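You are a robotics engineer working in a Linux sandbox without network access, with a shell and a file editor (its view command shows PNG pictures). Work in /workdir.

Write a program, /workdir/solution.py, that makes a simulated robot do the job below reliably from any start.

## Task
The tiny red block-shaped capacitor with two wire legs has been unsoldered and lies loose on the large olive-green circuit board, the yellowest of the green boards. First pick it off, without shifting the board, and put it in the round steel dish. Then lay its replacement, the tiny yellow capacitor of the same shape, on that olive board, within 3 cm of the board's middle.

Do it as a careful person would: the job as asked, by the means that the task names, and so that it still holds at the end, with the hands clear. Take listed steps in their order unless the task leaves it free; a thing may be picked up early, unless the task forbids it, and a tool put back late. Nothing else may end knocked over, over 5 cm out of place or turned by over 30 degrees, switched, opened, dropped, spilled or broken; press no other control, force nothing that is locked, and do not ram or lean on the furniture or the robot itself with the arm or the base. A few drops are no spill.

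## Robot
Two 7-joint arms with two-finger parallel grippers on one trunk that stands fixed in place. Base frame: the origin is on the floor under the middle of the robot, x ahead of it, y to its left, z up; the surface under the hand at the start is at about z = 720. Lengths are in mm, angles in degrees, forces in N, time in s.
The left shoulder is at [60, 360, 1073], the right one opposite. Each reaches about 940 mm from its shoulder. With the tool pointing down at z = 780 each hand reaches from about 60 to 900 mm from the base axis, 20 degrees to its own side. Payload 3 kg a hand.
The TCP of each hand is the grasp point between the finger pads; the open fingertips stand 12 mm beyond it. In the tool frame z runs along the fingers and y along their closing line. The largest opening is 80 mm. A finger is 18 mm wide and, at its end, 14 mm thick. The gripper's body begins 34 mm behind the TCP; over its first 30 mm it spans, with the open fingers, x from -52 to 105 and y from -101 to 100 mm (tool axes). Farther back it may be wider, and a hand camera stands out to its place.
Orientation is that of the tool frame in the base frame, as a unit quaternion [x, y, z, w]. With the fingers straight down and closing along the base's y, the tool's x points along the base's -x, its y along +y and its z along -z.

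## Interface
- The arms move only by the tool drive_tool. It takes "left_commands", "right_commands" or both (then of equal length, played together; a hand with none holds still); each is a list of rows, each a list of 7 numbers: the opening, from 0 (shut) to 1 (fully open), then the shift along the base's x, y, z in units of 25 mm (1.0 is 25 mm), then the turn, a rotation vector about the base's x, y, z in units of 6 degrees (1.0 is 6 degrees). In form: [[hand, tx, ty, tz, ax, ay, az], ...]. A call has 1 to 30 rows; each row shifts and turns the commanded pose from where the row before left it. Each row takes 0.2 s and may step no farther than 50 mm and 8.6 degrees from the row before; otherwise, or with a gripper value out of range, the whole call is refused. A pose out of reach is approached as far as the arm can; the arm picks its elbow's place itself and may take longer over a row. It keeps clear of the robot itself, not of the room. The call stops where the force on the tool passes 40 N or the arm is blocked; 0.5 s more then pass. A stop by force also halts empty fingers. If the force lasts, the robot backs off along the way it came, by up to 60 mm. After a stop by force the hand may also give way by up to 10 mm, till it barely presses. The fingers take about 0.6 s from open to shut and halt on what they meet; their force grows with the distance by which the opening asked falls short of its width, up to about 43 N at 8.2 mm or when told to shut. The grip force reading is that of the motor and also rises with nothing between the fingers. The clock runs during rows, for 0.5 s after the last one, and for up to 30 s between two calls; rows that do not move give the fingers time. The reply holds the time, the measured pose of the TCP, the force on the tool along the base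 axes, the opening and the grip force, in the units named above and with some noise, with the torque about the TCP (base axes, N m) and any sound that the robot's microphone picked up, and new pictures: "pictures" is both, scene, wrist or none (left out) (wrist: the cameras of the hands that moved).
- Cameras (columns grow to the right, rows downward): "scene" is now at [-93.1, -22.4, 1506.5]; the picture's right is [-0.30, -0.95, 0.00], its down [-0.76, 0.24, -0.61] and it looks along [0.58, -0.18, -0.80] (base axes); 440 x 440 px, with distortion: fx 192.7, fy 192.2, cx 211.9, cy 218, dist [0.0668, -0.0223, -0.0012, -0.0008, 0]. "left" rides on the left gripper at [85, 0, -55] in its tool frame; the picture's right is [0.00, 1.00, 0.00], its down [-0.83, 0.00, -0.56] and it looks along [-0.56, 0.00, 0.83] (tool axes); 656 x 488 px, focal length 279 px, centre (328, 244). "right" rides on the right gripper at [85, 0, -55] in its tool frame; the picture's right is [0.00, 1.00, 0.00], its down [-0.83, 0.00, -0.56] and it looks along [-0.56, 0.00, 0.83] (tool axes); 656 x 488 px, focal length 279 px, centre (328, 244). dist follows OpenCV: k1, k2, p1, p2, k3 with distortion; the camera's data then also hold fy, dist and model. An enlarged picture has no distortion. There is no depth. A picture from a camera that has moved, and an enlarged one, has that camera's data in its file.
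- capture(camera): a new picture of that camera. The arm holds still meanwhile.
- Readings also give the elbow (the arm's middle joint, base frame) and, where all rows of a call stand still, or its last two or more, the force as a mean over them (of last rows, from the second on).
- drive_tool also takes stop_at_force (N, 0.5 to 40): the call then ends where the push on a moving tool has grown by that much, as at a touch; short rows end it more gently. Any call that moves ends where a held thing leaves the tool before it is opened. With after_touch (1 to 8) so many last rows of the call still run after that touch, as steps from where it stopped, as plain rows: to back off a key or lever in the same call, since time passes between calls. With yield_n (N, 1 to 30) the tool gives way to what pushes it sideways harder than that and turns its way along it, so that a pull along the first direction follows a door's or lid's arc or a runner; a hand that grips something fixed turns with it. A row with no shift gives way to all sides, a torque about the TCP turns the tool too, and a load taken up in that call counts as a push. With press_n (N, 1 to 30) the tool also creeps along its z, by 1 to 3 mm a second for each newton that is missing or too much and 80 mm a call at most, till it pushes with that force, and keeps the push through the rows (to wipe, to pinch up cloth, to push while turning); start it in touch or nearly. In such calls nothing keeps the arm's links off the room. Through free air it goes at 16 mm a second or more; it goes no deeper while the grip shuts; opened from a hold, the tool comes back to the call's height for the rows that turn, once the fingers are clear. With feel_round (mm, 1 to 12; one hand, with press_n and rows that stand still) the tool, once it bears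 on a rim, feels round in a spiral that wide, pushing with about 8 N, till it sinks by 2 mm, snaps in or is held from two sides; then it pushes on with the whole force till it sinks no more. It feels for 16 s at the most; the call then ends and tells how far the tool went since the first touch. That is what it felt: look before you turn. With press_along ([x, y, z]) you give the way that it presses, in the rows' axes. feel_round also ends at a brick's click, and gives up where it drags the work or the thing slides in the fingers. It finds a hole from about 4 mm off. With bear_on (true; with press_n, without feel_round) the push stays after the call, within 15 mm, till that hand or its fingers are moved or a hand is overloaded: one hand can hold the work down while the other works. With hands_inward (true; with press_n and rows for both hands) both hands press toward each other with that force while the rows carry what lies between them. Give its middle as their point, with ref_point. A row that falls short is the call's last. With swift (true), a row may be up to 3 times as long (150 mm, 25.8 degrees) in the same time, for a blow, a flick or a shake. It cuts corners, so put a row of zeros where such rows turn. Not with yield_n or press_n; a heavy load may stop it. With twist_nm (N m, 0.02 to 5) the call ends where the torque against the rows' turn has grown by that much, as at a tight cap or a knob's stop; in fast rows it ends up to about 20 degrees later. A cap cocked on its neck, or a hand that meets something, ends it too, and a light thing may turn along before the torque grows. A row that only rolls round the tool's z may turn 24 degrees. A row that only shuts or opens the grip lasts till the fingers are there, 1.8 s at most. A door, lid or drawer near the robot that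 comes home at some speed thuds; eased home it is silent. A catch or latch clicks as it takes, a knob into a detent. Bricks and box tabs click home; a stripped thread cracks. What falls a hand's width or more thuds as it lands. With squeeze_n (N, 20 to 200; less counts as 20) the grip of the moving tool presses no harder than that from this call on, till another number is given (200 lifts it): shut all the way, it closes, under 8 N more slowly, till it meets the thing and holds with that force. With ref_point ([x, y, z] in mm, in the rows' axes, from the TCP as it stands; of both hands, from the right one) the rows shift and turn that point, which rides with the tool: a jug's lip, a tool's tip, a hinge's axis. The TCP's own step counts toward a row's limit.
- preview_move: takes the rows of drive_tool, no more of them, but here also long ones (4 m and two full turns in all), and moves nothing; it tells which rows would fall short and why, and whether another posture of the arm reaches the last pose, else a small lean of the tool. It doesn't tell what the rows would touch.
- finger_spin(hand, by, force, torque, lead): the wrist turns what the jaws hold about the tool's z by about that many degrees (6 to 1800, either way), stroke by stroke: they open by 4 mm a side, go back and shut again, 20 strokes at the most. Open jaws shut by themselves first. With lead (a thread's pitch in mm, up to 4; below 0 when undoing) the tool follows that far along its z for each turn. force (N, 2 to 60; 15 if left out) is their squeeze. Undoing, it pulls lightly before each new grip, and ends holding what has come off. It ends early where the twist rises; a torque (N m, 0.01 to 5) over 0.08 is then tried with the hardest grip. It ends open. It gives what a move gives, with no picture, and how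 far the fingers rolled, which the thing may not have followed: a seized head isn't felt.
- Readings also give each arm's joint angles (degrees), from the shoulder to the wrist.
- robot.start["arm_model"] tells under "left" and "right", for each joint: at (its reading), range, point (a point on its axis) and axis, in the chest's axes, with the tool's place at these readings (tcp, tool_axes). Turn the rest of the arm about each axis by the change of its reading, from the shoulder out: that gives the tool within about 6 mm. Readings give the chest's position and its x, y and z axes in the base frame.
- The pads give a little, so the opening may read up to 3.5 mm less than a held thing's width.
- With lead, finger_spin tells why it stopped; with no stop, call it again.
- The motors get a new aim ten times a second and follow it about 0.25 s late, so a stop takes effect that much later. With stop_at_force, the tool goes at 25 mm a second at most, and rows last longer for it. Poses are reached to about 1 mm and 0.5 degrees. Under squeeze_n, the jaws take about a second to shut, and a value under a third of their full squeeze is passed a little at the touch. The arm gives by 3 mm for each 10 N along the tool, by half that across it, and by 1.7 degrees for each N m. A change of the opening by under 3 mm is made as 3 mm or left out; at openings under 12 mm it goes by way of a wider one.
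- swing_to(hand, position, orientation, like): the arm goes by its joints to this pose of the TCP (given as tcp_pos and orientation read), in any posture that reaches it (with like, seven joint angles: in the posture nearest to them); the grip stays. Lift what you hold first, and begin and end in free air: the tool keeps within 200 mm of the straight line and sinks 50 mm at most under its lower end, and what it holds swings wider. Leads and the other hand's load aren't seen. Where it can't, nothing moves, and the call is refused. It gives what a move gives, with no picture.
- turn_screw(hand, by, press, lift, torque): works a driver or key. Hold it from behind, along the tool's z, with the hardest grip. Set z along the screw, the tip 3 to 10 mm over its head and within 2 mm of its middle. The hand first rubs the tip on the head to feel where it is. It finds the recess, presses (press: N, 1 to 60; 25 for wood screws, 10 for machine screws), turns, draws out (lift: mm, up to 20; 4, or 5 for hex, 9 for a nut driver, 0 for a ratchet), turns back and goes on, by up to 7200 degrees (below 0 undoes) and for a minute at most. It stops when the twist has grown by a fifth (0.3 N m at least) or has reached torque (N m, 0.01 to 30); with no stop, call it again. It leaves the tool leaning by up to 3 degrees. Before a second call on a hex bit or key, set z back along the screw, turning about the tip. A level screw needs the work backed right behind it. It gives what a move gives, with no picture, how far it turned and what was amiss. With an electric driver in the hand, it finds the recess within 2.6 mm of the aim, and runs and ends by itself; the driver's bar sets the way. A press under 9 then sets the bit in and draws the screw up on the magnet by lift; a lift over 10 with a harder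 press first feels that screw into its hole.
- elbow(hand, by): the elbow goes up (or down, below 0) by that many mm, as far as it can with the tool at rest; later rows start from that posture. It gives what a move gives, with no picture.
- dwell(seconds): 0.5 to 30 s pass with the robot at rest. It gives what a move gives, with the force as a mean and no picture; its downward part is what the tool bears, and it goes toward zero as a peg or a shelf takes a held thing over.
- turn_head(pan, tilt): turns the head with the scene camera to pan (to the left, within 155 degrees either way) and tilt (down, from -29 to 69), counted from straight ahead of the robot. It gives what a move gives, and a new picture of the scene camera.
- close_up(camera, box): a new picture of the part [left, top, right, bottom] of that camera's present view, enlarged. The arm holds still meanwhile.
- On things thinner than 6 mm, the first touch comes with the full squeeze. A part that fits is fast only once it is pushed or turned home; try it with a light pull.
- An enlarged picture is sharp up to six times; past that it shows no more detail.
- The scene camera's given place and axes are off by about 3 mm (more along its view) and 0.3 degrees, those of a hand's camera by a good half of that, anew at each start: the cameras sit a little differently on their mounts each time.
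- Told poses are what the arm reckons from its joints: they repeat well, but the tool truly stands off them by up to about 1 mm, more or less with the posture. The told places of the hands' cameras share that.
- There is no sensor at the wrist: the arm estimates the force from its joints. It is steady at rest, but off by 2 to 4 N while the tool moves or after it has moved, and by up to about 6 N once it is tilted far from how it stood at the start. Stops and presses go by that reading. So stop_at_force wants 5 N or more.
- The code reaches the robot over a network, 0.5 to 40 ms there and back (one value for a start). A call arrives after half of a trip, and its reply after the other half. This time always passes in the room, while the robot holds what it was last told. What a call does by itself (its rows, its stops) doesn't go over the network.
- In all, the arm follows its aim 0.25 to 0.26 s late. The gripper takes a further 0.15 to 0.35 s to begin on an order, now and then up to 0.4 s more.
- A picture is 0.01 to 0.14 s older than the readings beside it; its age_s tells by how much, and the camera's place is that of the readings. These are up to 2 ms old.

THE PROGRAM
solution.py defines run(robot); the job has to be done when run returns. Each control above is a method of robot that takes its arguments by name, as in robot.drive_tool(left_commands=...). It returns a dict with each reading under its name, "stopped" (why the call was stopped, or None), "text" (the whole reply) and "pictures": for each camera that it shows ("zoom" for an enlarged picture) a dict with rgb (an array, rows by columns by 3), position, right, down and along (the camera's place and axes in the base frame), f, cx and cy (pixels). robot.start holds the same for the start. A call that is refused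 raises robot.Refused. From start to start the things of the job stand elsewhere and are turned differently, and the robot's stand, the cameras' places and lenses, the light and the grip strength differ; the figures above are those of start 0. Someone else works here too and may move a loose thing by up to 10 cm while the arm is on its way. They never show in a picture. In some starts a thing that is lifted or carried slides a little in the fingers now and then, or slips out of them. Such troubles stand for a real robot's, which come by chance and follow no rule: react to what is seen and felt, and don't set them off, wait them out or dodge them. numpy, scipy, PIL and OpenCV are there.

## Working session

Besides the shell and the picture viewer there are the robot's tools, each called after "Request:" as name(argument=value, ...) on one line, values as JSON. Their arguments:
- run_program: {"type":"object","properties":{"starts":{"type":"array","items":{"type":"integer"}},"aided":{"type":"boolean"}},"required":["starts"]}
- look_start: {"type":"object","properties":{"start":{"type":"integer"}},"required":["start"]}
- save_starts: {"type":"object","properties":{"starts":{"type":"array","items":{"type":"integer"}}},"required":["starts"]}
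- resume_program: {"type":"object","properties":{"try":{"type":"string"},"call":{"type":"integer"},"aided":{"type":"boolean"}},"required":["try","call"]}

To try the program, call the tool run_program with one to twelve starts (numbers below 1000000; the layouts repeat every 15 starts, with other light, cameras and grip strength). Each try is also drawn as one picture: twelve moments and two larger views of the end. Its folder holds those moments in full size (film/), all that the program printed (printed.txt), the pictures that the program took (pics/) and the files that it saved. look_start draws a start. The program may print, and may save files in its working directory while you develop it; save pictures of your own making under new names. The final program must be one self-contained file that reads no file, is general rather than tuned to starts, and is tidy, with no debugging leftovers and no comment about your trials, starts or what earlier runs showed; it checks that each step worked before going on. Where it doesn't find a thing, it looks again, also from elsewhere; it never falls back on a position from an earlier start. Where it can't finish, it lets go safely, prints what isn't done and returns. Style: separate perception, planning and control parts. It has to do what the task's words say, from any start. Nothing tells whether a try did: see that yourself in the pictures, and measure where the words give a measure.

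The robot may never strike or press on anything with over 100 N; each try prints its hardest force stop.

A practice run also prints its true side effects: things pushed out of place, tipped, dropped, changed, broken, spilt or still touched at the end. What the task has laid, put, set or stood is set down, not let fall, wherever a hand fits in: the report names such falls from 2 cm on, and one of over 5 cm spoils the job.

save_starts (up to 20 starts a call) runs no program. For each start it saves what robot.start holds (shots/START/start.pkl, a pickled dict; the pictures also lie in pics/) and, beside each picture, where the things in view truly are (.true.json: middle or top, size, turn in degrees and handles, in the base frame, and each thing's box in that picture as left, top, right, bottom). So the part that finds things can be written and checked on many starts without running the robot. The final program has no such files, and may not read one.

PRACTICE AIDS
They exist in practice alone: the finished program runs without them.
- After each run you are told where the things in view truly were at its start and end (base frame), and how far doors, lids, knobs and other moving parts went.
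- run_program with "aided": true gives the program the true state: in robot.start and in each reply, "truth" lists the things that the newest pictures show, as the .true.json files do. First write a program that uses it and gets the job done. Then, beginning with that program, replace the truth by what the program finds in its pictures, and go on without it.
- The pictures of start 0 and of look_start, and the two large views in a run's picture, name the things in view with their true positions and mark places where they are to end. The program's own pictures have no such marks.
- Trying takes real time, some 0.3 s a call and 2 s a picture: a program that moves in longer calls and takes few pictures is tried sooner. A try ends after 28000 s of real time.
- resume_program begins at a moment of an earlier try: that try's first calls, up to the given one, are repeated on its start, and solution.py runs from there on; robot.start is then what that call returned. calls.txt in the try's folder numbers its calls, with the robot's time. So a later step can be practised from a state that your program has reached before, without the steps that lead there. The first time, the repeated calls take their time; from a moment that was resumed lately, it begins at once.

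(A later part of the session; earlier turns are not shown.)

Request:
run_program(starts=[5,8,10,14], aided=true)

```text
start 5: the program ran to its end; ended at 232 s after 189 calls; force stops 0; side effects: film cap was dropped, not set down; red film capacitor was let fall 13 cm into its place; picture: runs/013_start5/film.png
truly, at the start (base frame, mm): red film capacitor middle [763.0, -5.0, 759.0], turned -90.0 degrees; steel parts dish middle [386.0, -320.0, 741.0], turned -174.0 degrees; new yellow film capacitor middle [582.0, 104.0, 724.0], turned 68.0 degrees; olive power supply board middle [803.0, -9.0, 738.0], turned -101.0 degrees; black remote control middle [578.0, -375.0, 729.0], turned -8.0 degrees; long screwdriver middle [851.0, 74.0, 730.0], turned -35.0 degrees; blackened glass fuse middle [377.0, -331.0, 737.0], turned -144.0 degrees; black iron plug middle [684.0, -386.0, 743.0], turned -90.0 degrees; cut-off white plug middle [606.0, -255.0, 727.0], turned -118.0 degrees; red strip switch middle [677.0, -428.0, 751.0], turned to -12.0 degrees (shut -12.0, open 12.0); small grey capacitor middle [775.0, 35.0, 759.0], turned -121.0 degrees; red handle housing middle [568.0, -3.0, 730.0], turned -89.0 degrees; cream wire offcut middle [608.0, -15.0, 733.0]; cut jack lead middle [637.0, -2.0, 722.0], turned -90.0 degrees; tiny blue sensor board middle [635.0, -26.0, 724.0], turned -40.0 degrees; small clear cup middle [738.0, -257.0, 730.0], turned -48.0 degrees
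truly, at the end (base frame, mm): steel parts dish middle [385.0, -319.0, 741.0], turned -174.0 degrees; new yellow film capacitor middle [582.0, 104.0, 724.0], turned 68.0 degrees; olive power supply board middle [803.0, -9.0, 738.0], turned -101.0 degrees; blackened glass fuse middle [376.0, -330.0, 737.0], turned -144.0 degrees; small flux brush middle [556.0, -731.0, 724.0], turned -88.0 degrees; flux tin lid middle [610.0, -730.0, 739.0], turned -90.0 degrees; black remote control middle [578.0, -375.0, 729.0], turned -8.0 degrees; tin of flux paste middle [610.0, -730.0, 730.0], turned -90.0 degrees; red strip switch middle [677.0, -428.0, 751.0], turned to -12.0 degrees (shut -12.0, open 12.0); black iron plug middle [684.0, -386.0, 743.0], turned -90.0 degrees
truly, parts that move: red strip switch turns from -12 (shut) to 12 (open) degrees: -12 at the start, -12 to -12 on the way, -12 at the end
The red capacitor: it is not where it was seen; trying again.
The red capacitor: it slipped out of the fingers; trying again.
The red capacitor: the fingers met something on the way down; trying again.
The red capacitor: it is not where it was seen; trying again.
The red capacitor: the arm did not get where it was sent; trying again.
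Not done: the red capacitor into the dish and the yellow capacitor onto the board (the red capacitor is nowhere to be seen).

start 8: the program ran to its end; ended at 177 s after 145 calls; force stops 0; side effects: none; picture: runs/013_start8/film.png
truly, at the start (base frame, mm): red film capacitor middle [713.0, -5.0, 759.0], turned -90.0 degrees; steel parts dish middle [370.0, -108.0, 741.0], turned -12.0 degrees; new yellow film capacitor middle [372.0, 188.0, 724.0], turned -105.0 degrees; olive power supply board middle [753.0, -9.0, 738.0], turned -101.0 degrees; cut-off white plug middle [556.0, -255.0, 727.0], turned -118.0 degrees; small clear cup middle [688.0, -257.0, 730.0], turned -48.0 degrees; black iron plug middle [634.0, -385.0, 743.0], turned -90.0 degrees; slate capacitor middle [654.0, -97.0, 744.0], turned 132.0 degrees; black remote control middle [528.0, -375.0, 729.0], turned -8.0 degrees; red speaker wire middle [724.0, -303.0, 723.0]; red strip switch middle [627.0, -427.0, 751.0], turned to -12.0 degrees (shut -12.0, open 12.0); fat black capacitor middle [723.0, -123.0, 747.0], turned 87.0 degrees; long brown button board middle [724.0, -311.0, 726.0], turned -87.0 degrees; black cable offcut middle [749.0, -265.0, 728.0]; amplifier board middle [761.0, -374.0, 767.0], turned -99.0 degrees; bent shield plate middle [759.0, -281.0, 731.0], turned -90.0 degrees
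truly, at the end (base frame, mm): steel parts dish middle [370.0, -108.0, 741.0], turned -12.0 degrees; new yellow film capacitor middle [742.0, 2.0, 759.0], turned -29.0 degrees; olive power supply board middle [753.0, -9.0, 738.0], turned -101.0 degrees; small flux brush middle [506.0, -730.0, 724.0], turned -88.0 degrees; flux tin lid middle [560.0, -730.0, 739.0], turned -90.0 degrees; black remote control middle [528.0, -375.0, 729.0], turned -8.0 degrees; red strip switch middle [627.0, -427.0, 751.0], turned to -12.0 degrees (shut -12.0, open 12.0); tin of flux paste middle [560.0, -730.0, 730.0], turned -90.0 degrees; black iron plug middle [634.0, -385.0, 743.0], turned -90.0 degrees; block battery middle [600.0, -840.0, 744.0], turned -80.0 degrees; soldering iron rest middle [730.0, -650.0, 753.0], turned -90.0 degrees; cut-off white plug middle [556.0, -255.0, 727.0], turned -118.0 degrees
truly, parts that move: red strip switch turns from -12 (shut) to 12 (open) degrees: -12 at the start, -12 to -12 on the way, -12 at the end
The yellow capacitor: set down for practice at [493.6 112.4 721. ]; trying again.
The yellow capacitor: the arm did not get where it was sent; trying again.
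Done: the red capacitor lies in the dish, the yellow one on the board's middle.

start 10: the program ran to its end; ended at 219 s after 181 calls; force stops 0; side effects: none; picture: runs/013_start10/film.png
truly, at the start (base frame, mm): red film capacitor middle [713.0, -5.0, 759.0], turned -90.0 degrees; steel parts dish middle [380.0, -224.0, 741.0], turned -103.0 degrees; olive power supply board middle [753.0, -9.0, 738.0], turned -101.0 degrees; cut-off white plug middle [556.0, -255.0, 727.0], turned -118.0 degrees; black remote control middle [528.0, -375.0, 729.0], turned -8.0 degrees; black iron plug middle [634.0, -386.0, 743.0], turned -90.0 degrees; blackened glass fuse middle [388.0, -236.0, 737.0], turned -73.0 degrees; red strip switch middle [627.0, -428.0, 751.0], turned to -12.0 degrees (shut -12.0, open 12.0); long screwdriver middle [801.0, 74.0, 730.0], turned -35.0 degrees; small grey capacitor middle [725.0, 35.0, 759.0], turned -121.0 degrees; small clear cup middle [688.0, -257.0, 730.0], turned -48.0 degrees; amplifier board middle [761.0, -374.0, 767.0], turned -99.0 degrees; red speaker wire middle [724.0, -303.0, 723.0]; long brown button board middle [724.0, -311.0, 726.0], turned -87.0 degrees; slate capacitor middle [654.0, -97.0, 744.0], turned 132.0 degrees; jack lead's cut tail middle [575.0, 18.0, 721.0]
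truly, at the end (base frame, mm): red film capacitor middle [361.0, -204.0, 738.0], turned -53.0 degrees; steel parts dish middle [380.0, -224.0, 741.0], turned -103.0 degrees; new yellow film capacitor middle [760.0, -7.0, 759.0], turned -152.0 degrees; olive power supply board middle [753.0, -9.0, 738.0], turned -101.0 degrees; small flux brush middle [506.0, -731.0, 724.0], turned -88.0 degrees; flux tin lid middle [560.0, -730.0, 739.0], turned -90.0 degrees; black remote control middle [528.0, -375.0, 729.0], turned -8.0 degrees; red strip switch middle [627.0, -428.0, 751.0], turned to -12.0 degrees (shut -12.0, open 12.0); tin of flux paste middle [560.0, -730.0, 730.0], turned -90.0 degrees; black iron plug middle [634.0, -386.0, 743.0], turned -90.0 degrees; blackened glass fuse middle [388.0, -236.0, 737.0], turned -73.0 degrees; block battery middle [600.0, -840.0, 744.0], turned -80.0 degrees; soldering iron rest middle [730.0, -650.0, 753.0], turned -90.0 degrees; cut-off white plug middle [556.0, -255.0, 727.0], turned -118.0 degrees
truly, parts that move: red strip switch turns from -12 (shut) to 12 (open) degrees: -12 at the start, -12 to -12 on the way, -12 at the end
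The red capacitor: set down for practice at [603.4 -98.6 740.5]; trying again.
The red capacitor: the fingers met something on the way down; trying again.
The yellow capacitor: set down for practice at [693.4  61.4 758.5]; trying again.
Done: the red capacitor lies in the dish, the yellow one on the board's middle.

start 14: the program ran to its end; ended at 235 s after 194 calls; force stops 0; side effects: none; picture: runs/013_start14/film.png
truly, at the start (base frame, mm): red film capacitor middle [713.0, 45.0, 759.0], turned -90.0 degrees; steel parts dish middle [302.0, -37.0, 741.0], turned -17.0 degrees; olive power supply board middle [753.0, 41.0, 738.0], turned -101.0 degrees; cut-off white plug middle [556.0, -205.0, 727.0], turned -118.0 degrees; small clear cup middle [688.0, -207.0, 730.0], turned -48.0 degrees; black iron plug middle [634.0, -335.0, 743.0], turned -90.0 degrees; black remote control middle [528.0, -325.0, 729.0], turned -8.0 degrees; slate capacitor middle [654.0, -47.0, 744.0], turned 132.0 degrees; red strip switch middle [627.0, -377.0, 751.0], turned to -12.0 degrees (shut -12.0, open 12.0); red speaker wire middle [724.0, -253.0, 723.0]; long brown button board middle [724.0, -261.0, 726.0], turned -87.0 degrees; fat black capacitor middle [723.0, -73.0, 747.0], turned 87.0 degrees; black cable offcut middle [749.0, -215.0, 728.0]; amplifier board middle [761.0, -324.0, 767.0], turned -99.0 degrees; bent shield plate middle [759.0, -231.0, 731.0], turned -90.0 degrees; teal disc capacitor middle [754.0, -81.0, 743.0], turned -53.0 degrees
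truly, at the end (base frame, mm): steel parts dish middle [302.0, -37.0, 741.0], turned -17.0 degrees; new yellow film capacitor middle [756.0, 45.0, 759.0], turned -108.0 degrees; olive power supply board middle [753.0, 41.0, 738.0], turned -101.0 degrees; small flux brush middle [506.0, -680.0, 724.0], turned -88.0 degrees; flux tin lid middle [560.0, -680.0, 739.0], turned -90.0 degrees; tin of flux paste middle [560.0, -680.0, 730.0], turned -90.0 degrees; red strip switch middle [627.0, -377.0, 751.0], turned to -12.0 degrees (shut -12.0, open 12.0); black remote control middle [528.0, -325.0, 729.0], turned -8.0 degrees; block battery middle [600.0, -790.0, 744.0], turned -80.0 degrees; black iron plug middle [634.0, -335.0, 743.0], turned -90.0 degrees; blue solder sucker middle [525.0, -833.0, 730.0], turned -90.0 degrees; soldering iron rest middle [730.0, -600.0, 753.0], turned -90.0 degrees; reel of solder wire middle [686.0, -738.0, 737.0], turned -90.0 degrees; solder sucker release button middle [525.0, -892.0, 743.0], slid to -0.0 (shut 0.0, open 3.0)
truly, parts that move: red strip switch turns from -12 (shut) to 12 (open) degrees: -12 at the start, -12 to -12 on the way, -12 at the end; solder sucker release button slides from 0 (shut) to 3 (open) mm: -0 at the start, -0 to -0 on the way, -0 at the end
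The red capacitor: set down for practice at [ 372.  -107.   722.5]; trying again.
The yellow capacitor: it is not where it was seen; trying again.
The yellow capacitor: set down for practice at [657.5 109.7 724.5]; trying again.
Done: the red capacitor lies in the dish, the yellow one on the board's middle.
```

```bash
cd /workdir && wc final.py && cat final.py
```

```text
 1075  5514 46679 final.py
"""Swap a capacitor: the red one goes from the olive board into the steel dish, then the
yellow one onto the middle of that board.

Lengths are in mm and angles in degrees, in the base frame unless the tool's is named.
"""
import copy
import itertools
from dataclasses import dataclass, replace
from functools import partial
from typing import Callable

import cv2
import numpy as np
from scipy import ndimage, optimize
from scipy.spatial.transform import Rotation

UP = np.array([0.0, 0.0, 1.0])

# The workplace and the things of the job.
TABLE = 720.0
BENCH = np.array([575.0, -70.0, TABLE])      # the middle of the area that the hands work in
BENCH_REACH = 470
QUARTERS = BENCH + [[x, y, 0] for x in (-185, 185) for y in (200, -200)]
PART_SIZE = (20.0, 14.0, 8.0)                # a capacitor's body; the legs run along the 14
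PART_ROUNDING = 3.0
LEG_TIPS = (7.5, 15.0, 3.5)                  # how far they lie from the body's middle
HUES = {"red": (-11, 21), "yellow": (35, 63)}
FRINGE_HUES = {"red": (-25, 50), "yellow": (35, 68)}     # in shade and in reflected light
BOARD_SIZE = (159, 199)
DISH_RADIUS = 74.5
DISH_HEIGHT = 42.0
DISH_DEPTH = 28.0

# The robot; fingers and camera are given in the tool's frame.
SIDES = {"left": 1, "right": -1}
FULLY_OPEN = 80.0
FINGERTIPS = np.array([[9.0, 0.0, 12.0], [-9.0, 0.0, 12.0]])
FINGER_EDGES = np.array([                    # of one finger, fully open
    [[9.0, 49.3, -4.5], [9.0, 49.3, 7.0]],   # between the dark pad and the bright metal
    [[9.0, 54.3, -4.5], [9.0, 54.3, 7.0]],
    [[7.6, 42.0, 11.0], [7.6, 53.0, 11.0]],
    [[8.0, 48.1, -5.5], [-8.0, 48.1, -5.5]],
    [[-9.0, 41.0, -5.3], [-9.0, 47.0, -5.3]],
])
HAND_CAMERA = np.array([85.0, 0.0, -55.0])
REST_JOINTS = [-29, -20, 0, 149, 0, 51, -29]
TRAVEL_HEIGHT = TABLE + 110
TOUCH_N = 6
SQUEEZE_N = 30
ATTEMPTS = 9


class Setback(Exception):
    """A step went wrong and can be tried again."""


class Slip(Setback):
    """The load has left the fingers."""


class Unfinished(Exception):
    """The job cannot go on."""


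def apart(a, b):
    """The level distance between points."""
    return np.linalg.norm(np.subtract(a, b)[..., :2], axis=-1)


def heading(vector):
    return np.degrees(np.arctan2(vector[1], vector[0]))


def at_height(point, z):
    return np.array([*point[:2], z])


# ---------------------------------------------------------------------------- perception

class View:
    """A picture without distortion, with the place and the axes of its camera."""

    def __init__(self, picture, shift=0.0):
        self.rgb = np.asarray(picture["rgb"], np.float32) / 255
        self.size = np.array(self.rgb.shape[1::-1])
        self.clear = self.size - 1.0        # the last column and row that no fingers hide
        self.eye = np.asarray(picture["position"], float) + shift
        self.axes = np.array([picture[name] for name in ("right", "down", "along")], float)
        self.focal = picture["f"]
        self.middle = np.array([picture["cx"], picture["cy"]]) - 0.5

    def project(self, points):
        local = (np.asarray(points) - self.eye) @ self.axes.T
        return self.middle + self.focal * local[..., :2] / np.maximum(local[..., 2:], 1.0)

    def scale(self, point):
        """Pixels for each mm at that point."""
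        return self.focal / max((point - self.eye) @ self.axes[2], 50.0)

    def box(self, point, radius):
        """A square inside the picture that shows so much round the point."""
        half = min(radius * self.scale(point), self.size.min() / 2)
        middle = np.clip(self.project(point), half, self.size - half)
        return [int(edge) for edge in (*middle - half, *middle + half)]


class Chart:
    """Views redrawn from straight above on the level of `centre`, 1 mm a cell.

    Columns run along x and rows along y.
    """

    def __init__(self, views, centre, reach):
        steps = np.arange(-reach, reach + 1.0)
        self.points = centre + np.dstack(np.meshgrid(steps, steps, 0.0))
        total = weights = 0.0
        for view in views:
            pixels = view.project(self.points)
            weight = np.minimum(pixels, view.clear - pixels).min(2).clip(0, 20)[..., None]
            total = total + weight * sample(blur(view.rgb, 0.3 * view.scale(centre)), pixels)
            weights = weights + weight
        self.rgb = np.float32(total / np.maximum(weights, 1e-6))
        self.seen = weights[..., 0] > 8

    def point(self, cell):
        return self.points[0, 0] + [*cell, 0.0]

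    def field(self, layer):
        """A layer of this chart as a function of points."""
        def read(points):
            cells = np.moveaxis((points - self.points[0, 0])[..., 1::-1], -1, 0)
            return ndimage.map_coordinates(np.float32(layer), cells, order=1, mode="nearest")
        return read


@dataclass
class Part:
    """A capacitor's body: a rounded block of `size` along `axes` (rows, the upright one last)."""
    colour: str
    centre: np.ndarray
    axes: np.ndarray
    size: tuple

    @property
    def corners(self):
        """The centres of its rounded corners."""
        signs = np.array(list(itertools.product((-1, 1), repeat=3)))
        return self.centre + signs * (np.array(self.size) / 2 - PART_ROUNDING) @ self.axes

    def extent(self, directions):
        """How far it goes along unit directions, counted from the origin."""
        return (directions @ self.corners.T).max(-1) + PART_ROUNDING

    def leg_extent(self, direction):
        """How far its legs may go along a unit direction, on whichever side they are."""
        tips = [LEG_TIPS[PART_SIZE.index(size)] for size in self.size]
        return self.centre @ direction + np.abs(self.axes @ direction) @ tips

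    @property
    def flat(self):
        return self.size[2] == min(PART_SIZE)

    @property
    def foot(self):
        return at_height(self.centre, -self.extent(-UP))

    def seen_from(self, origin, frame):
        """The same part in the frame with that origin and those axes (columns)."""
        return replace(self, centre=(self.centre - origin) @ frame, axes=self.axes @ frame)


def blur(image, sigma):
    return cv2.GaussianBlur(np.float32(image), (0, 0), sigma)


def sample(image, pixels):
    return cv2.remap(image, np.float32(pixels), None, cv2.INTER_LINEAR)


def slopes(image):
    return cv2.Sobel(image, -1, 1, 0, scale=1 / 8), cv2.Sobel(image, -1, 0, 1, scale=1 / 8)


def morph(mask, operation, size):
    disc = cv2.getStructuringElement(cv2.MORPH_ELLIPSE, (size, size))
    return cv2.morphologyEx(np.uint8(mask), operation, disc) > 0


def hulls(mask):
    contours, _ = cv2.findContours(np.uint8(mask), cv2.RETR_EXTERNAL, cv2.CHAIN_APPROX_SIMPLE)
    return [cv2.convexHull(contour)[:, 0] for contour in contours]


def hsv(rgb, sigma):
    return cv2.split(cv2.cvtColor(blur(rgb, sigma), cv2.COLOR_RGB2HSV))


def within(hue, band):
    return (hue - band[0]) % 360 < band[1] - band[0]


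def coloured(rgb, colour, sigma):
    hue, saturation, value = hsv(rgb, sigma)
    mask = within(hue, HUES[colour]) & (saturation > 0.5) & (value > 0.15)
    return morph(mask, cv2.MORPH_CLOSE, 5)


def texture(chart):
    """The fine pattern of a chart, without light and shade."""
    grey = chart.rgb.mean(2) + 0.05
    return np.tanh(3 * np.log(blur(grey, 0.7) / blur(grey, 4))) * chart.seen


def camera_shift(view, tcp, frame):
    """How far a hand's camera sits off its told place, in the tool's frame.

    It is the shift that lays the edges of the fully open fingers on those in the picture.
    """
    ends = tcp + np.vstack([FINGER_EDGES, FINGER_EDGES[:, ::-1] * [1, -1, 1]]) @ frame.T
    points = np.linspace(ends[:, 0], ends[:, 1], 12).reshape(1, -1, 3)
    run = np.diff(view.project(ends), axis=1)[:, 0]
    run /= np.linalg.norm(run, axis=1, keepdims=True)
    dark_to_bright = np.arange(len(ends)) % len(FINGER_EDGES) == 0
    best = np.zeros(3)
    for span, softness in ((7.0, 0.45), (0.9, 0.2)):
        shifts = best + list(itertools.product(np.linspace(-span, span, 23), repeat=3))
        pixels = view.project(points - (shifts @ frame.T)[:, None])
        dx, dy = (sample(slope, pixels).reshape(len(shifts), -1, len(ends))
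                  for slope in slopes(blur(np.sqrt(view.rgb.mean(2)), softness * view.scale(tcp))))
        step = dy * run[:, 0] - dx * run[:, 1]
        step = np.where(dark_to_bright, 4 * step.clip(0), np.abs(step))
        best = shifts[np.sqrt(step).sum((1, 2)).argmax()]
    return best


def fit_board(chart, share=1.0):
    """The middle and the level axes of the board of the yellowest green, or None for both.

    `share` of it should be in view.
    """
    hue, saturation, value = hsv(cv2.medianBlur(np.uint8(255 * chart.rgb), 7) / 255, 0.5)
    greens = hue[within(hue, (75, 175)) & (saturation > 0.35) & (value > 0.15)]
    enough = int(share * np.prod(BOARD_SIZE) / 5)
    if len(greens) <= enough:
        return None, None
    yellowest = np.partition(greens, enough)[enough]
    olive = within(hue, (yellowest - 20, min(yellowest + 20, 132))) & (saturation > 0.2)
    olive = morph(olive & (value > 0.08), cv2.MORPH_CLOSE, 9)
    glare = (saturation <= 0.2) & (value > 0.5)
    votes = np.float32(np.select([~chart.seen, olive, glare], [0, 1, 0], -1))
    fits = []
    for angle in np.arange(0, 180, 2.0):
        turn = cv2.getRotationMatrix2D((len(votes) / 2,) * 2, angle, 1.0)
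        cover = cv2.boxFilter(cv2.warpAffine(votes, turn, votes.shape), -1, BOARD_SIZE,
                              borderType=cv2.BORDER_CONSTANT)
        _, best, _, cell = cv2.minMaxLoc(cover)
        fits.append((best, cv2.invertAffineTransform(turn) @ [*cell, 1], turn[:, :2]))
    best, cell, axes = max(fits, key=lambda fit: fit[0])
    return (chart.point(cell), axes) if best > 0.6 * share else (None, None)


def find_board(chart, share=1.0):
    return fit_board(chart, share)[0]


def find_dish(chart, share=1.0):
    """The middle of a circle of edges like the dish's rim, or None; `share` should be in view."""
    dx, dy = slopes(blur(np.sqrt(chart.rgb.mean(2)), 0.8))
    edges = (dx + 1j * dy) ** 2 / (dx ** 2 + dy ** 2 + 0.012 ** 2) * chart.seen
    steps = np.arange(-round(DISH_RADIUS) - 6, round(DISH_RADIUS) + 7)
    spokes = steps + 1j * steps[:, None]
    ring = np.exp(-0.5 * ((np.abs(spokes) - DISH_RADIUS) / 1.5) ** 2)
    ring = ring / ring.sum() * np.exp(2j * np.angle(spokes))
    cover = sum(cv2.filter2D(np.float32(half(edges)), -1, np.float32(half(ring)),
                             borderType=cv2.BORDER_CONSTANT) for half in (np.real, np.imag))
    _, best, _, cell = cv2.minMaxLoc(cover)
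    return chart.point(cell) if best > 0.5 * share else None


def find_spots(chart, colour, near=None, doubted=()):
    """Spots of a capacitor's colour and about its size; vivid, near, undoubted ones first."""
    mask = morph(coloured(chart.rgb, colour, 0.5), cv2.MORPH_OPEN, 3)
    vividness = chart.field(blur(np.ptp(chart.rgb, axis=2) * mask, 5))
    ranked = []
    for hull in hulls(mask):
        cell, size, _ = cv2.minAreaRect(hull)
        if min(size) > 4 and max(size) < 42 and 70 < cv2.contourArea(hull) < 750:
            spot = chart.point(cell)
            distance = 0 if near is None else apart(spot, near)
            doubts = sum(apart(spot, other) < 45 for other in doubted)
            ranked.append((distance / 300 + 0.3 * doubts - vividness(spot[None])[0], spot))
    return [spot for _, spot in sorted(ranked, key=lambda pair: pair[0])]


def find_surface(views, near):
    """The point over or under `near` on the level where two views show the same print, or None."""
    def match(z):
        a, b = (texture(Chart([view], at_height(near, z), 40)).ravel() for view in views)
        return a @ b / (np.linalg.norm(a) * np.linalg.norm(b) + 1e-6)

    z = max(TABLE + np.arange(0, 80, 2.0), key=match)
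    z = max(z + np.arange(-2, 2.1, 0.25), key=match)
    return at_height(near, z) if match(z) > 0.35 else None


def outline_planes(view, colour, near):
    """Planes through the camera that touch the coloured thing at `near` all round, or None.

    There are two sets, round its pure colour and round that with a fringe of shade and glare.
    A plane is its outward normal followed by its distance from the origin.
    """
    found = [hull for hull in hulls(coloured(view.rgb, colour, 1.0))
             if cv2.contourArea(hull) > 40 * view.scale(near) ** 2]
    if not found:
        return None
    pure = max(found, key=lambda hull: cv2.pointPolygonTest(hull, tuple(view.project(near)), True))
    core = cv2.fillConvexPoly(np.zeros(view.rgb.shape[:2], np.uint8), pure, 1) > 0
    hue, saturation, value = hsv(view.rgb, 1.2)
    shade = (saturation > 0.3) & (saturation * value > 0.05)
    glare = (saturation > 0.15) & (value > 0.75)
    fringe = within(hue, FRINGE_HUES[colour]) & (shade | glare)
    fringe &= ndimage.distance_transform_edt(~core) < 8 * view.scale(near)
    wide = max([pure] + hulls(morph(core | fringe, cv2.MORPH_OPEN, 21)), key=cv2.contourArea)
    outline_planes.h = pure, wide #DEV
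    return np.array([tangent_planes(view, pure), tangent_planes(view, wide)])


def tangent_planes(view, hull):
    angles = np.radians(np.arange(0, 360, 10))
    outward = np.c_[np.cos(angles), np.sin(angles)]
    extent = ((hull - view.middle) @ outward.T).max(0) + 0.5
    normals = np.c_[outward, -extent / view.focal] @ view.axes
    normals /= np.linalg.norm(normals, axis=1, keepdims=True)
    return np.c_[normals, normals @ view.eye]


def fit_part(outlines, colour, near):
    """The capacitor, on any of its faces, that has these outlines; None for another shape."""
    planes = np.hstack(outlines)

    def part(unknowns, size):
        turn = Rotation.from_euler("ZYX", unknowns[3:6], degrees=True)
        return Part(colour, unknowns[:3], turn.as_matrix().T, size)

    def misfit(unknowns, size):
        *_, pitch, roll, margin = unknowns
        pure, wide = part(unknowns, size).extent(planes[..., :3]) + margin - planes[..., 3]
        return np.r_[np.where(np.abs(pure) < np.abs(wide), pure, wide), 0.1 * pitch, 0.1 * roll]

    fits = [(optimize.least_squares(misfit, [*near, yaw, 0, 0, 0], args=(size,), loss="soft_l1",
                                    f_scale=0.15, max_nfev=60), size)
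            for size in itertools.permutations(PART_SIZE) if size[0] > size[1]
            for yaw in (20, 65, 110, 155)]
    fit, size = min(fits, key=lambda pair: pair[0].cost)
    INFO[:] = np.abs(fit.fun[:-2]).mean(), fit.x[-1] #DEV
    matches = np.abs(fit.fun[:-2]).mean() < 0.6 and -1.0 < fit.x[-1] < 1.8
    return part(fit.x, size) if matches else None


INFO = [] #DEV
def clutter(chart):
    """Where a chart differs from its prevailing colour by more than a shadow would."""
    tone = np.log(blur(chart.rgb, 1.0) + 0.08)
    tone -= np.median(tone[chart.seen], axis=0)
    odd = (np.ptp(tone, axis=2) > 0.45) | (tone.mean(2) > 0.7)
    return morph(odd & chart.seen, cv2.MORPH_OPEN, 5)
< truncated lines 369-757 >
...gh poses at `pace` mm a row; tell whether the robot stopped on the way."""
        start, frame, steps = self.pose, self.frame, []
        for goal in goals:
            shift = goal.point - start.point
            turn = np.hypot(goal.yaw - start.yaw, goal.lean - start.lean)
            count = int(np.ceil(max(np.linalg.norm(shift) / pace, turn / 7, 1)))
            for row in range(count):
                before, frame = frame, start.toward(goal, (row + 1) / count).frame
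                spin = Rotation.from_matrix(frame @ before.T).as_rotvec(degrees=True)
                spin /= max(1, np.linalg.norm(spin) / 8.5)
                steps.append([*shift / count / 25, *spin / 6])
            start = goal
        return self.drive(steps + [[0] * 6], **limits)

    def move(self, *goals, pace=35):
        stopped = self.glide(goals, pace)
        if not stopped and np.linalg.norm(goals[-1].point - self.tcp) > 4:
            stopped = self.glide(goals[-1:], pace)
        if stopped or np.linalg.norm(goals[-1].point - self.tcp) > 10:
            self.fail(goals[-1], "the arm did not get where it was sent")

    def lower_to(self, goal):
        """Come down on a pose along the fingers, by feel; tell how far short of it that ended."""
        self.move(goal.shifted([0, 0, (self.tcp[2] - goal.point[2]) / goal.frame[2, 2]]), pace=20)
        stages = goal.shifted([0, 0, -4]), goal
        if any(self.glide([stage], 2, stop_at_force=TOUCH_N) for stage in stages):
            self.move(self.pose.shifted([0, 0, -1]))
        return np.linalg.norm(self.tcp - goal.point)

    def fail(self, pose, why):
        self.failures.append(pose)
        raise Setback(why)

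    def travel(self, goal):
        """Go to a pose in the air by a way that is clear of all that lies on the bench."""
        if self.tcp[2] < TRAVEL_HEIGHT - 2:
            self.move(self.pose.no_lower_than(TRAVEL_HEIGHT), pace=15)
        self.move(*plan_travel(self, goal.no_lower_than(TRAVEL_HEIGHT)))
        if goal.point[2] < TRAVEL_HEIGHT:
            self.move(goal)

    def park(self):
        """Go aside; the last stretch is a swing by the joints, which sets the elbow upright."""
        if np.linalg.norm(self.tcp - self.rest.point) < 20:
            return
        self.travel(self.pose.no_lower_than(TRAVEL_HEIGHT).toward(self.rest, 0.4))
        try:
            self.readings = self.robot.swing_to(
                hand=self.side, position=self.rest.point.tolist(), like=REST_JOINTS,
                orientation=Rotation.from_matrix(self.rest.frame).as_quat().tolist())
        except self.robot.Refused:
            self.travel(self.rest)

    def calibrate_and_park(self):
        """Measure the camera's place against the fingers, before changing backgrounds."""
        self.set_opening(FULLY_OPEN)
        start, shifts = self.pose, []
        for share in (0.0, 0.4, 0.8):
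            self.travel(start.toward(self.rest, share))
            shifts.append(camera_shift(self.look(), self.tcp, self.frame))
        self.camera_shift = np.median(shifts, axis=0)
        self.park()

    def set_opening(self, opening):
        self.opening = float(opening)
        self.drive([[0] * 6] * 2, squeeze_n=SQUEEZE_N)

    def grip(self, part, pose):
        if self.lower_to(pose) > 4:
            self.fail(pose, "the fingers met something on the way down")
        self.set_opening(0)
        if not min(PART_SIZE) - 3 < self.width < max(PART_SIZE) + 4:
            self.let_go()
            self.fail(pose, "the fingers did not close on it")
        self.load, self.taken_at = part.seen_from(self.tcp, self.frame), self.pose

    def check_load(self, view):
        """See that the part is still held, and note how far it has slid down."""
        centre = self.tcp + self.frame @ self.load.centre
        planes = outline_planes(self.look_closely(view, centre), self.load.colour, centre)
        self.drive([[0] * 6])
        if planes is not None:
            *normal, distance = max(planes[1], key=lambda plane: plane[:3] @ self.frame[:, 2])
            outward, down = normal @ self.frame, -self.frame[2]
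            excess = distance - 0.5 - normal @ self.tcp - self.load.extent(outward)
            self.load.centre += down * np.clip(excess / max(outward @ down, 0.4), 0, 7)

    def let_go(self):
        self.load = None
        self.set_opening(max(self.width + 8, 16))


class Job:
    """The steps of the job; one arm works at a time while the other rests out of the way."""

    def __init__(self, robot):
        self.robot = robot
        failures = []
        self.arms = [Arm(robot, side, failures) for side in SIDES]
        self.board = self.dish = self.bench_clutter = None
        self.doubted = {colour: [] for colour in HUES}      # spots that looked like something else

    def relief(self, points):
        """The height of the bench, with the dish and the board as far as they are known."""
        heights = np.full(points.shape[:-1], TABLE)
        for site in filter(None, (self.dish, self.board)):
            heights = np.maximum(heights, site.mark[2] + site.relief(points - site.mark))
        return heights

    def crowding(self, points):
        """What a carried part should rather not pass over."""
        return self.bench_clutter(points) + (apart(points, self.dish.mark) < DISH_RADIUS + 20)

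    def assign(self, plan, site=None):
        """Give a step to the arm that does it best and also reaches the site; return its plan."""
        options = []
        for arm in [self.arm] if self.arm.load else self.arms:
            cost, choice = plan(arm)
            if site:
                cost += min(plan_reach(arm, site.middle, most_lean=site.most_lean)[0], 500)
            options.append((cost + 5 * (arm is not self.arm), (arm, choice)))
        cost, (arm, choice) = cheapest(options)
        if not np.isfinite(cost):
            return None
        if arm is not self.arm or (arm.twisted and not arm.load):
            self.arm.park()
            self.arm = arm
        return choice

    def survey(self):
        """Enlarged views of the whole bench from the head."""
        if not self.arm.load:
            self.arm.park()
        whole = View(self.robot.turn_head(pan=-8, tilt=52)["pictures"]["scene"])
        replies = (self.robot.close_up(camera="scene", box=whole.box(q, 240)) for q in QUARTERS)
        return [View(reply["pictures"]["zoom"]) for reply in replies]

    def look_down(self, point, site=None):
        """Yield two views of a point from a hand's camera; none if it is out of reach."""
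        for pose in self.assign(lambda arm: plan_look(arm, point, self.relief), site) or []:
            self.arm.travel(pose)
            yield self.arm.look()

    def lookouts(self, z, near=None, site=None):
        """Yield charts to search in: from over `near`, from the head, then from over the bench."""
        def glances(points, reach):
            for point in points:
                for view in itertools.islice(self.look_down(point, site), 1):
                    yield Chart([view], at_height(point, z), reach)

        if near is not None:
            yield from glances([near, near], 250)
        yield Chart(self.survey(), at_height(BENCH, z), BENCH_REACH)
        yield from glances([*QUARTERS + 60 * UP, *(QUARTERS + BENCH) / 2 + 60 * UP], 300)

    def search(self, name, find, charts):
        for chart in charts:
            found = find(chart)
            if found is not None:
                return found
        raise Unfinished(f"the {name} is nowhere to be seen")

    def prepare(self):
        """Find the dish and the board, and measure how high the board's top is."""
        for arm in self.arms:
            arm.calibrate_and_park()
        views = self.survey()
        bench = Chart(views, BENCH + 20 * UP, BENCH_REACH)
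        self.bench_clutter = bench.field(blur(morph(clutter(bench), cv2.MORPH_DILATE, 41), 15))
        rims = Chart(views, BENCH + DISH_HEIGHT * UP, BENCH_REACH)
        rim = self.search("dish", find_dish,
                          itertools.chain([rims], self.lookouts(TABLE + DISH_HEIGHT)))
        self.dish = Site("dish", find_dish, rim, DISH_DEPTH, play=28, tolerance=DISH_RADIUS - 8,
                         most_lean=15, wants_flat=False, crowding=sharp_things, relief=dish_relief)
        self.board = self.search("olive board", self.measure_board,
                                 itertools.chain([bench], self.lookouts(TABLE + 20)))

    def measure_board(self, chart):
        """The board as a site, if the chart shows it and a hand's camera bears that out."""
        rough = find_board(chart)
        views = [] if rough is None else list(self.look_down(rough + 15 * UP, self.dish))
        top = find_surface(views, rough) if views else None
        middle, axes = (None, None) if top is None else fit_board(Chart(views, top, 200))
        if middle is None:
            return None
        things = raised_things(views, middle)
        return Site("olive board", find_board, middle, 0.0, play=8, tolerance=20, most_lean=39,
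                    wants_flat=True, crowding=lambda *_: things, relief=partial(board_relief, axes))

    def measure_part(self, colour, near, views, slack):
        """Fit a capacitor within `slack` of `near` while `views` are taken.

        Returns the part or None, and the views.
        """
        taken, outlines = [], []
        for view in views:
            if slack and not taken:
                near = next(iter(find_spots(Chart([view], near, slack), colour, near)), near)
            taken.append(view)
            outlines.append(outline_planes(self.arm.look_closely(view, near), colour, near))
            if outlines[-1] is None:
                return None, taken
        return fit_part(outlines, colour, near) if taken else None, taken

    def locate(self, colour, near, site):
        """Look for a capacitor till a spot of its colour proves to have its shape."""
        def examine(chart):
            for spot in find_spots(chart, colour, near, self.doubted[colour])[:2]:
                part, views = self.measure_part(colour, spot, self.look_down(spot, site), 120)
                if part:
                    return part, views
                self.doubted[colour].append(spot)
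                self.arm.failures.append(self.arm.pose)
            return None

        z = TABLE + 5 if near is None else near[2]
        return self.search(f"{colour} capacitor", examine, self.lookouts(z, near, site))

    def pick(self, part, views, site):
        crowding = raised_things(views, part.foot, spare=19)
        grip = self.assign(lambda arm: plan_grip(arm, part, crowding, self.relief), site)
        if grip is None:
            raise Unfinished(f"the {part.colour} capacitor lies out of reach")
        arm = self.arm
        arm.opening = opening_for(part, grip)
        aside, above = plan_close_look(arm, grip)

        def close_views():
            arm.travel(aside)
            yield arm.look()
            arm.move(above)
            yield arm.look()

        if any(hidden(pose, part.foot, self.relief) for pose in (aside, above)):
            arm.travel(above)
            exact = part
        else:
            exact, _ = self.measure_part(part.colour, part.centre, close_views(), 0)
        if not exact or apart(exact.centre, part.centre) > 8:
            arm.fail(grip, "it is not where it was seen")
        exact = settled(exact, part, (TABLE, self.board.middle[2]))
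        arm.grip(exact, refine_grip(grip, part, exact))

    def carry_to(self, site):
        """Carry the load, just clear of the things, till the site is seen right under the hand."""
        arm = self.arm
        height = max(self.dish.mark[2] + 8, self.board.mark[2] + 15)
        for _ in range(4):
            cost, goal = plan_hover(arm, site, height)
            if not np.isfinite(cost):
                raise Unfinished(f"the {site.name} is out of reach")
            arm.move(*plan_lift(arm.pose, goal.point[2], self.crowding), pace=15)
            arm.move(*plan_route(arm, goal, self.crowding), pace=25)
            view = arm.look()
            expected, mark = site.mark, site.find(Chart([view], site.mark, 200), share=0.45)
            if mark is None:
                mark = self.search(site.name, site.find, self.lookouts(expected[2], expected))
                view = None
            site.mark = mark
            if view and apart(mark, expected) < 10:
                return view
        raise Setback(f"the {site.name} is not where it was seen")

    def lay(self, site):
        arm = self.arm
        view = self.carry_to(site)
        arm.check_load(view)
        cost, release = plan_release(arm, site, site.crowding(view, site.middle))
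        if not np.isfinite(cost):
            raise Unfinished(f"the {site.name} is out of reach")
        if arm.lower_to(release) > 5:
            arm.fail(release, "something is in the way where it was to lie")
        arm.let_go()

    def transfer(self, colour, near, site):
        """Bring a capacitor to a site, till it is seen to lie there."""
        for _ in range(ATTEMPTS):
            try:
                if not self.arm.load:
                    part, views = self.locate(colour, near, site)
                    if site.holds(part, views):
                        return
                    near = part.centre
                    self.pick(part, views, site)
                self.lay(site)
                near = at_height(self.arm.tcp, site.middle[2] + 5)
            except Setback as setback:
                print(f"The {colour} capacitor: {setback}; trying again.")
                if isinstance(setback, Slip):
                    near = at_height(self.arm.tcp, TABLE + 20)
        raise Unfinished(f"{ATTEMPTS} attempts did not bring the {colour} capacitor to its place")

    def finish(self):
        """Put back what is still held, and take the hands away."""
        if self.arm.load:
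            self.arm.travel(self.arm.taken_at.shifted([0, 0, -45]))
            self.arm.lower_to(self.arm.taken_at.raised(2))
            self.arm.let_go()
        self.arm.park()


def run(robot):
    job = Job(robot)
    troubles = (Setback, Unfinished, robot.Refused)
    to_do = ["the red capacitor into the dish", "the yellow capacitor onto the board"]
    try:
        job.prepare()
        board_at_first = job.board.middle
        job.transfer("red", board_at_first + 5 * UP, job.dish)
        to_do.pop(0)
        job.transfer("yellow", None, job.board)
        print("Done: the red capacitor lies in the dish, the yellow one on the board's middle.")
        if apart(job.board.middle, board_at_first) > 6:
            print("But the board no longer lies where it did.")
    except troubles as trouble:
        print(f"Not done: {' and '.join(to_do)} ({trouble}).")
    try:
        job.finish()
    except troubles as trouble:
        print(f"Not done: taking the hands away ({trouble}).")
```

```bash
cd /workdir && cat f.sh; cat ed.py; cat mk.sh; cat devwrap.py; cat harness.py; cat show.py; ls runs/013_start5
```

```text
cut -c1-200 | sed 's/ F \[[^]]*\]//; s/ [0-9.]*s\]$/]/; s/ (20.0, 14.0, 8.0)//; s/ via \[\]//; s/; trying again.//; s/ margin [-0-9.]*//; s/ capacitor//' | cut -c1-${1:-140}
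def edit(*pairs,f='/workdir/final.py'):
    s=open(f).read()
    for a,b in pairs:
        if isinstance(a,tuple):
            i=s.index(a[0]); j=s.index(a[1],i); s=s[:i]+b+s[j:]
        else:
            assert s.count(a)==1,(s.count(a),a); s=s.replace(a,b)
    open(f,'w').write(s)
(cat final.py devwrap.py; echo "SCENARIOS = $1"; cat harness.py) > solution.py


# ---- development wrapper
import pickle, time, traceback, builtins
np.set_printoptions(precision=1, suppress=True, linewidth=200)
_LOG = open('log.txt', 'w'); _PICS = []; _T = {}; _ST = {}
def _log(*a): builtins.print(_ST.get('time'), *a, file=_LOG, flush=True)
def print(*a): builtins.print(*a); _log('SAY', *a)
class _Proxy:
    def __init__(s, r): s._r = r; s.start = r.start; s.Refused = r.Refused; _ST.update(r.start)
    def __getattr__(s, name):
        def call(**kw):
            r = getattr(s._r, name)(**kw)
            _ST.update({k: v for k, v in r.items()}); _ST.pop('pictures', 0); _ST.pop('truth', 0)
            t = r.get('truth') or []
            for x in (t['things'] if isinstance(t, dict) else t): _T[x['name']] = x
            for k, p in (r.get('pictures') or {}).items():
                _PICS.append(dict(p, tag=(kw.get('camera', 'scene'), name), st=dict(_ST), T=dict(_T)))
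            if name == 'drive_tool':
                extra = [l[:110] for l in r['text'].split('\n') if not l.startswith(('stops so far', 'left_', 'right_', 'chest', 'head', 'time', 'left joints', 'right joints'))]
                if extra: _log('  !!', extra)
            return r
        return call
def _wrap(owner, name, show):
    f = owner[name] if isinstance(owner, dict) else getattr(owner, name)
    def g(*a, **k):
        t = time.process_time(); r = f(*a, **k); _log(name, show(r, *a, **k), '[#%d %.1fs]' % (len(_PICS) - 1, time.process_time() - t)); return r
    owner.__setitem__(name, g) if isinstance(owner, dict) else setattr(owner, name, g)
def _p(p): return None if p is None else '%s %.0f %.0f' % (p.point, p.yaw, p.lean)
def _fit(r, planes, colour, near):
    if r is None: return '%s None near %s res %.2f margin %.2f' % (colour, near, *INFO)
    t = [x for n, x in _T.items() if colour + ' film' in n]; e = ''
    if t: y = np.radians(t[0]['yaw']); e = ' ERR %s' % (r.centre - t[0]['centre'] - 4 * np.array([np.cos(y), np.sin(y), 0]))
    return '%s %s yaw %.0f tilt %.0f foot %.1f %s margin %.2f res %.2f' % (colour, r.centre, heading(r.axes[0]), np.degrees(np.arccos(r.axes[2, 2])), r.foot[2], r.size, INFO[1], INFO[0]) + e
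_G = globals()
_wrap(Arm, 'glide', lambda r, s, goals, pace, **k: '%s %s via %s err %s w %s F %s j %s d %.0f' % (s.side, _p(goals[-1]), [g.point[:2].round().tolist() for g in goals[:-1]], s.tcp - goals[-1].point, s.width, s.readings[s.side + '_contact_force'], np.round(s.readings[s.side + '_joint angles']).astype(int), stretch(s.side, goals[-1])))
_wrap(Arm, 'set_opening', lambda r, s, o: '%.0f -> %s' % (o, s.width))
_wrap(Arm, 'lower_to', lambda r, s, g: '%.1f' % r)
_wrap(Arm, 'grip', lambda r, s, *a: s.load.centre)
_wrap(Arm, 'check_load', lambda r, s, *a: s.load.centre)
_wrap(Site, 'holds', lambda r, s, *a: r)
_wrap(_G, 'fit_part', _fit)
_wrap(_G, 'fit_board', lambda r, *a, **k: r[0])
_wrap(Arm, 'park', lambda r, s: '%s %s j %s' % (s.side, s.tcp, np.round(s.joints).astype(int)))
for _n in ('camera_shift', 'find_dish', 'find_surface'): _wrap(_G, _n, lambda r, *a, **k: r)
_wrap(_G, 'find_spots', lambda r, *a, **k: [x[:2].round().tolist() for x in r])
for _n in ('plan_grip', 'plan_release'): _wrap(_G, _n, lambda r, arm, *a: '%s %.0f %s' % (arm.side, r[0], _p(r[1])))
_wrap(_G, 'plan_route', lambda r, *a: '')
_run = run
def run(robot):
    try: _run(_Proxy(robot))
    finally: pickle.dump(_PICS, open('pics.pkl', 'wb'))

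# ---- practice: set the part down at an awkward place first
_DISH = {0:(336,-308),1:(388,-332),2:(336,1),3:(421,-152),4:(349,-349),5:(386,-320),6:(425,-387),7:(370,-221),8:(370,-108),9:(409,-305),10:(380,-224),11:(303,-205),12:(432,-197),13:(358,-65),14:(302,-37)}
_SC = SCENARIOS
_lay = Job.lay; _did = set()
def _awkward(s, site):
    arm = s.arm; col = arm.load.colour
    t = np.array(next(x['centre'] for n, x in _T.items() if 'parts dish' in n))
    k = min(_DISH, key=lambda k: apart(_DISH[k], t[:2]))
    sc = _SC.get(k, {}).get(col)
    if col in _did or not sc: return _lay(s, site)
    _did.add(col)
    if sc[0] == 'stale':
        site.mark = site.mark + [sc[1], sc[2], 0]; return _lay(s, site)
    ref, dx, dy, z, yaw, lean = sc
    p = at_height(s.board.mark if ref == 'B' else t, z) + [dx, dy, 2.5]
    c, g = plan_reach(arm, p, yaw + 180.0 * np.arange(-2, 3), 39, arm.load, lean)
    arm.travel(g.shifted([0, 0, -50])); arm.lower_to(g); arm.let_go()
    raise Slip('set down for practice at %s' % p)
Job.lay = _awkward
_pick = Job.pick; _pg = plan_grip
def _pick2(s, part, views, site):
    t = np.array(next(x['centre'] for n, x in _T.items() if 'parts dish' in n))
    sc = _SC.get(min(_DISH, key=lambda k: apart(_DISH[k], t[:2])), {}).pop('pick ' + part.colour, None)
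    if sc == 'tilt': _G['plan_grip'] = lambda arm, *a: (0 if arm.side == 'left' else 999, pose_over(grip_point(part), -105, -26))
    elif sc: part = replace(part, centre=part.centre + [*sc, 0])
    try: return _pick(s, part, views, site)
    finally: _G['plan_grip'] = _pg
Job.pick = _pick2
import sys,pickle,cv2,glob; from mont import mont
ims=[]
for a in sys.argv[1:]:
    d,ix=a.split(':'); P=pickle.load(open('runs/%s_start%s/pics.pkl'%tuple(d.split('_')),'rb'))
    for i in ix.split(','):
        im=P[int(i)]['rgb'][...,::-1].copy(); cv2.putText(im,d+':'+i,(3,16),0,.6,(0,255,255)); ims.append(im)
mont(ims,'my/a.png',min(4,len(ims)),(440,328))
calls.txt
film
film.png
log.txt
pics
pics.pkl
printed.txt
solution.py
```

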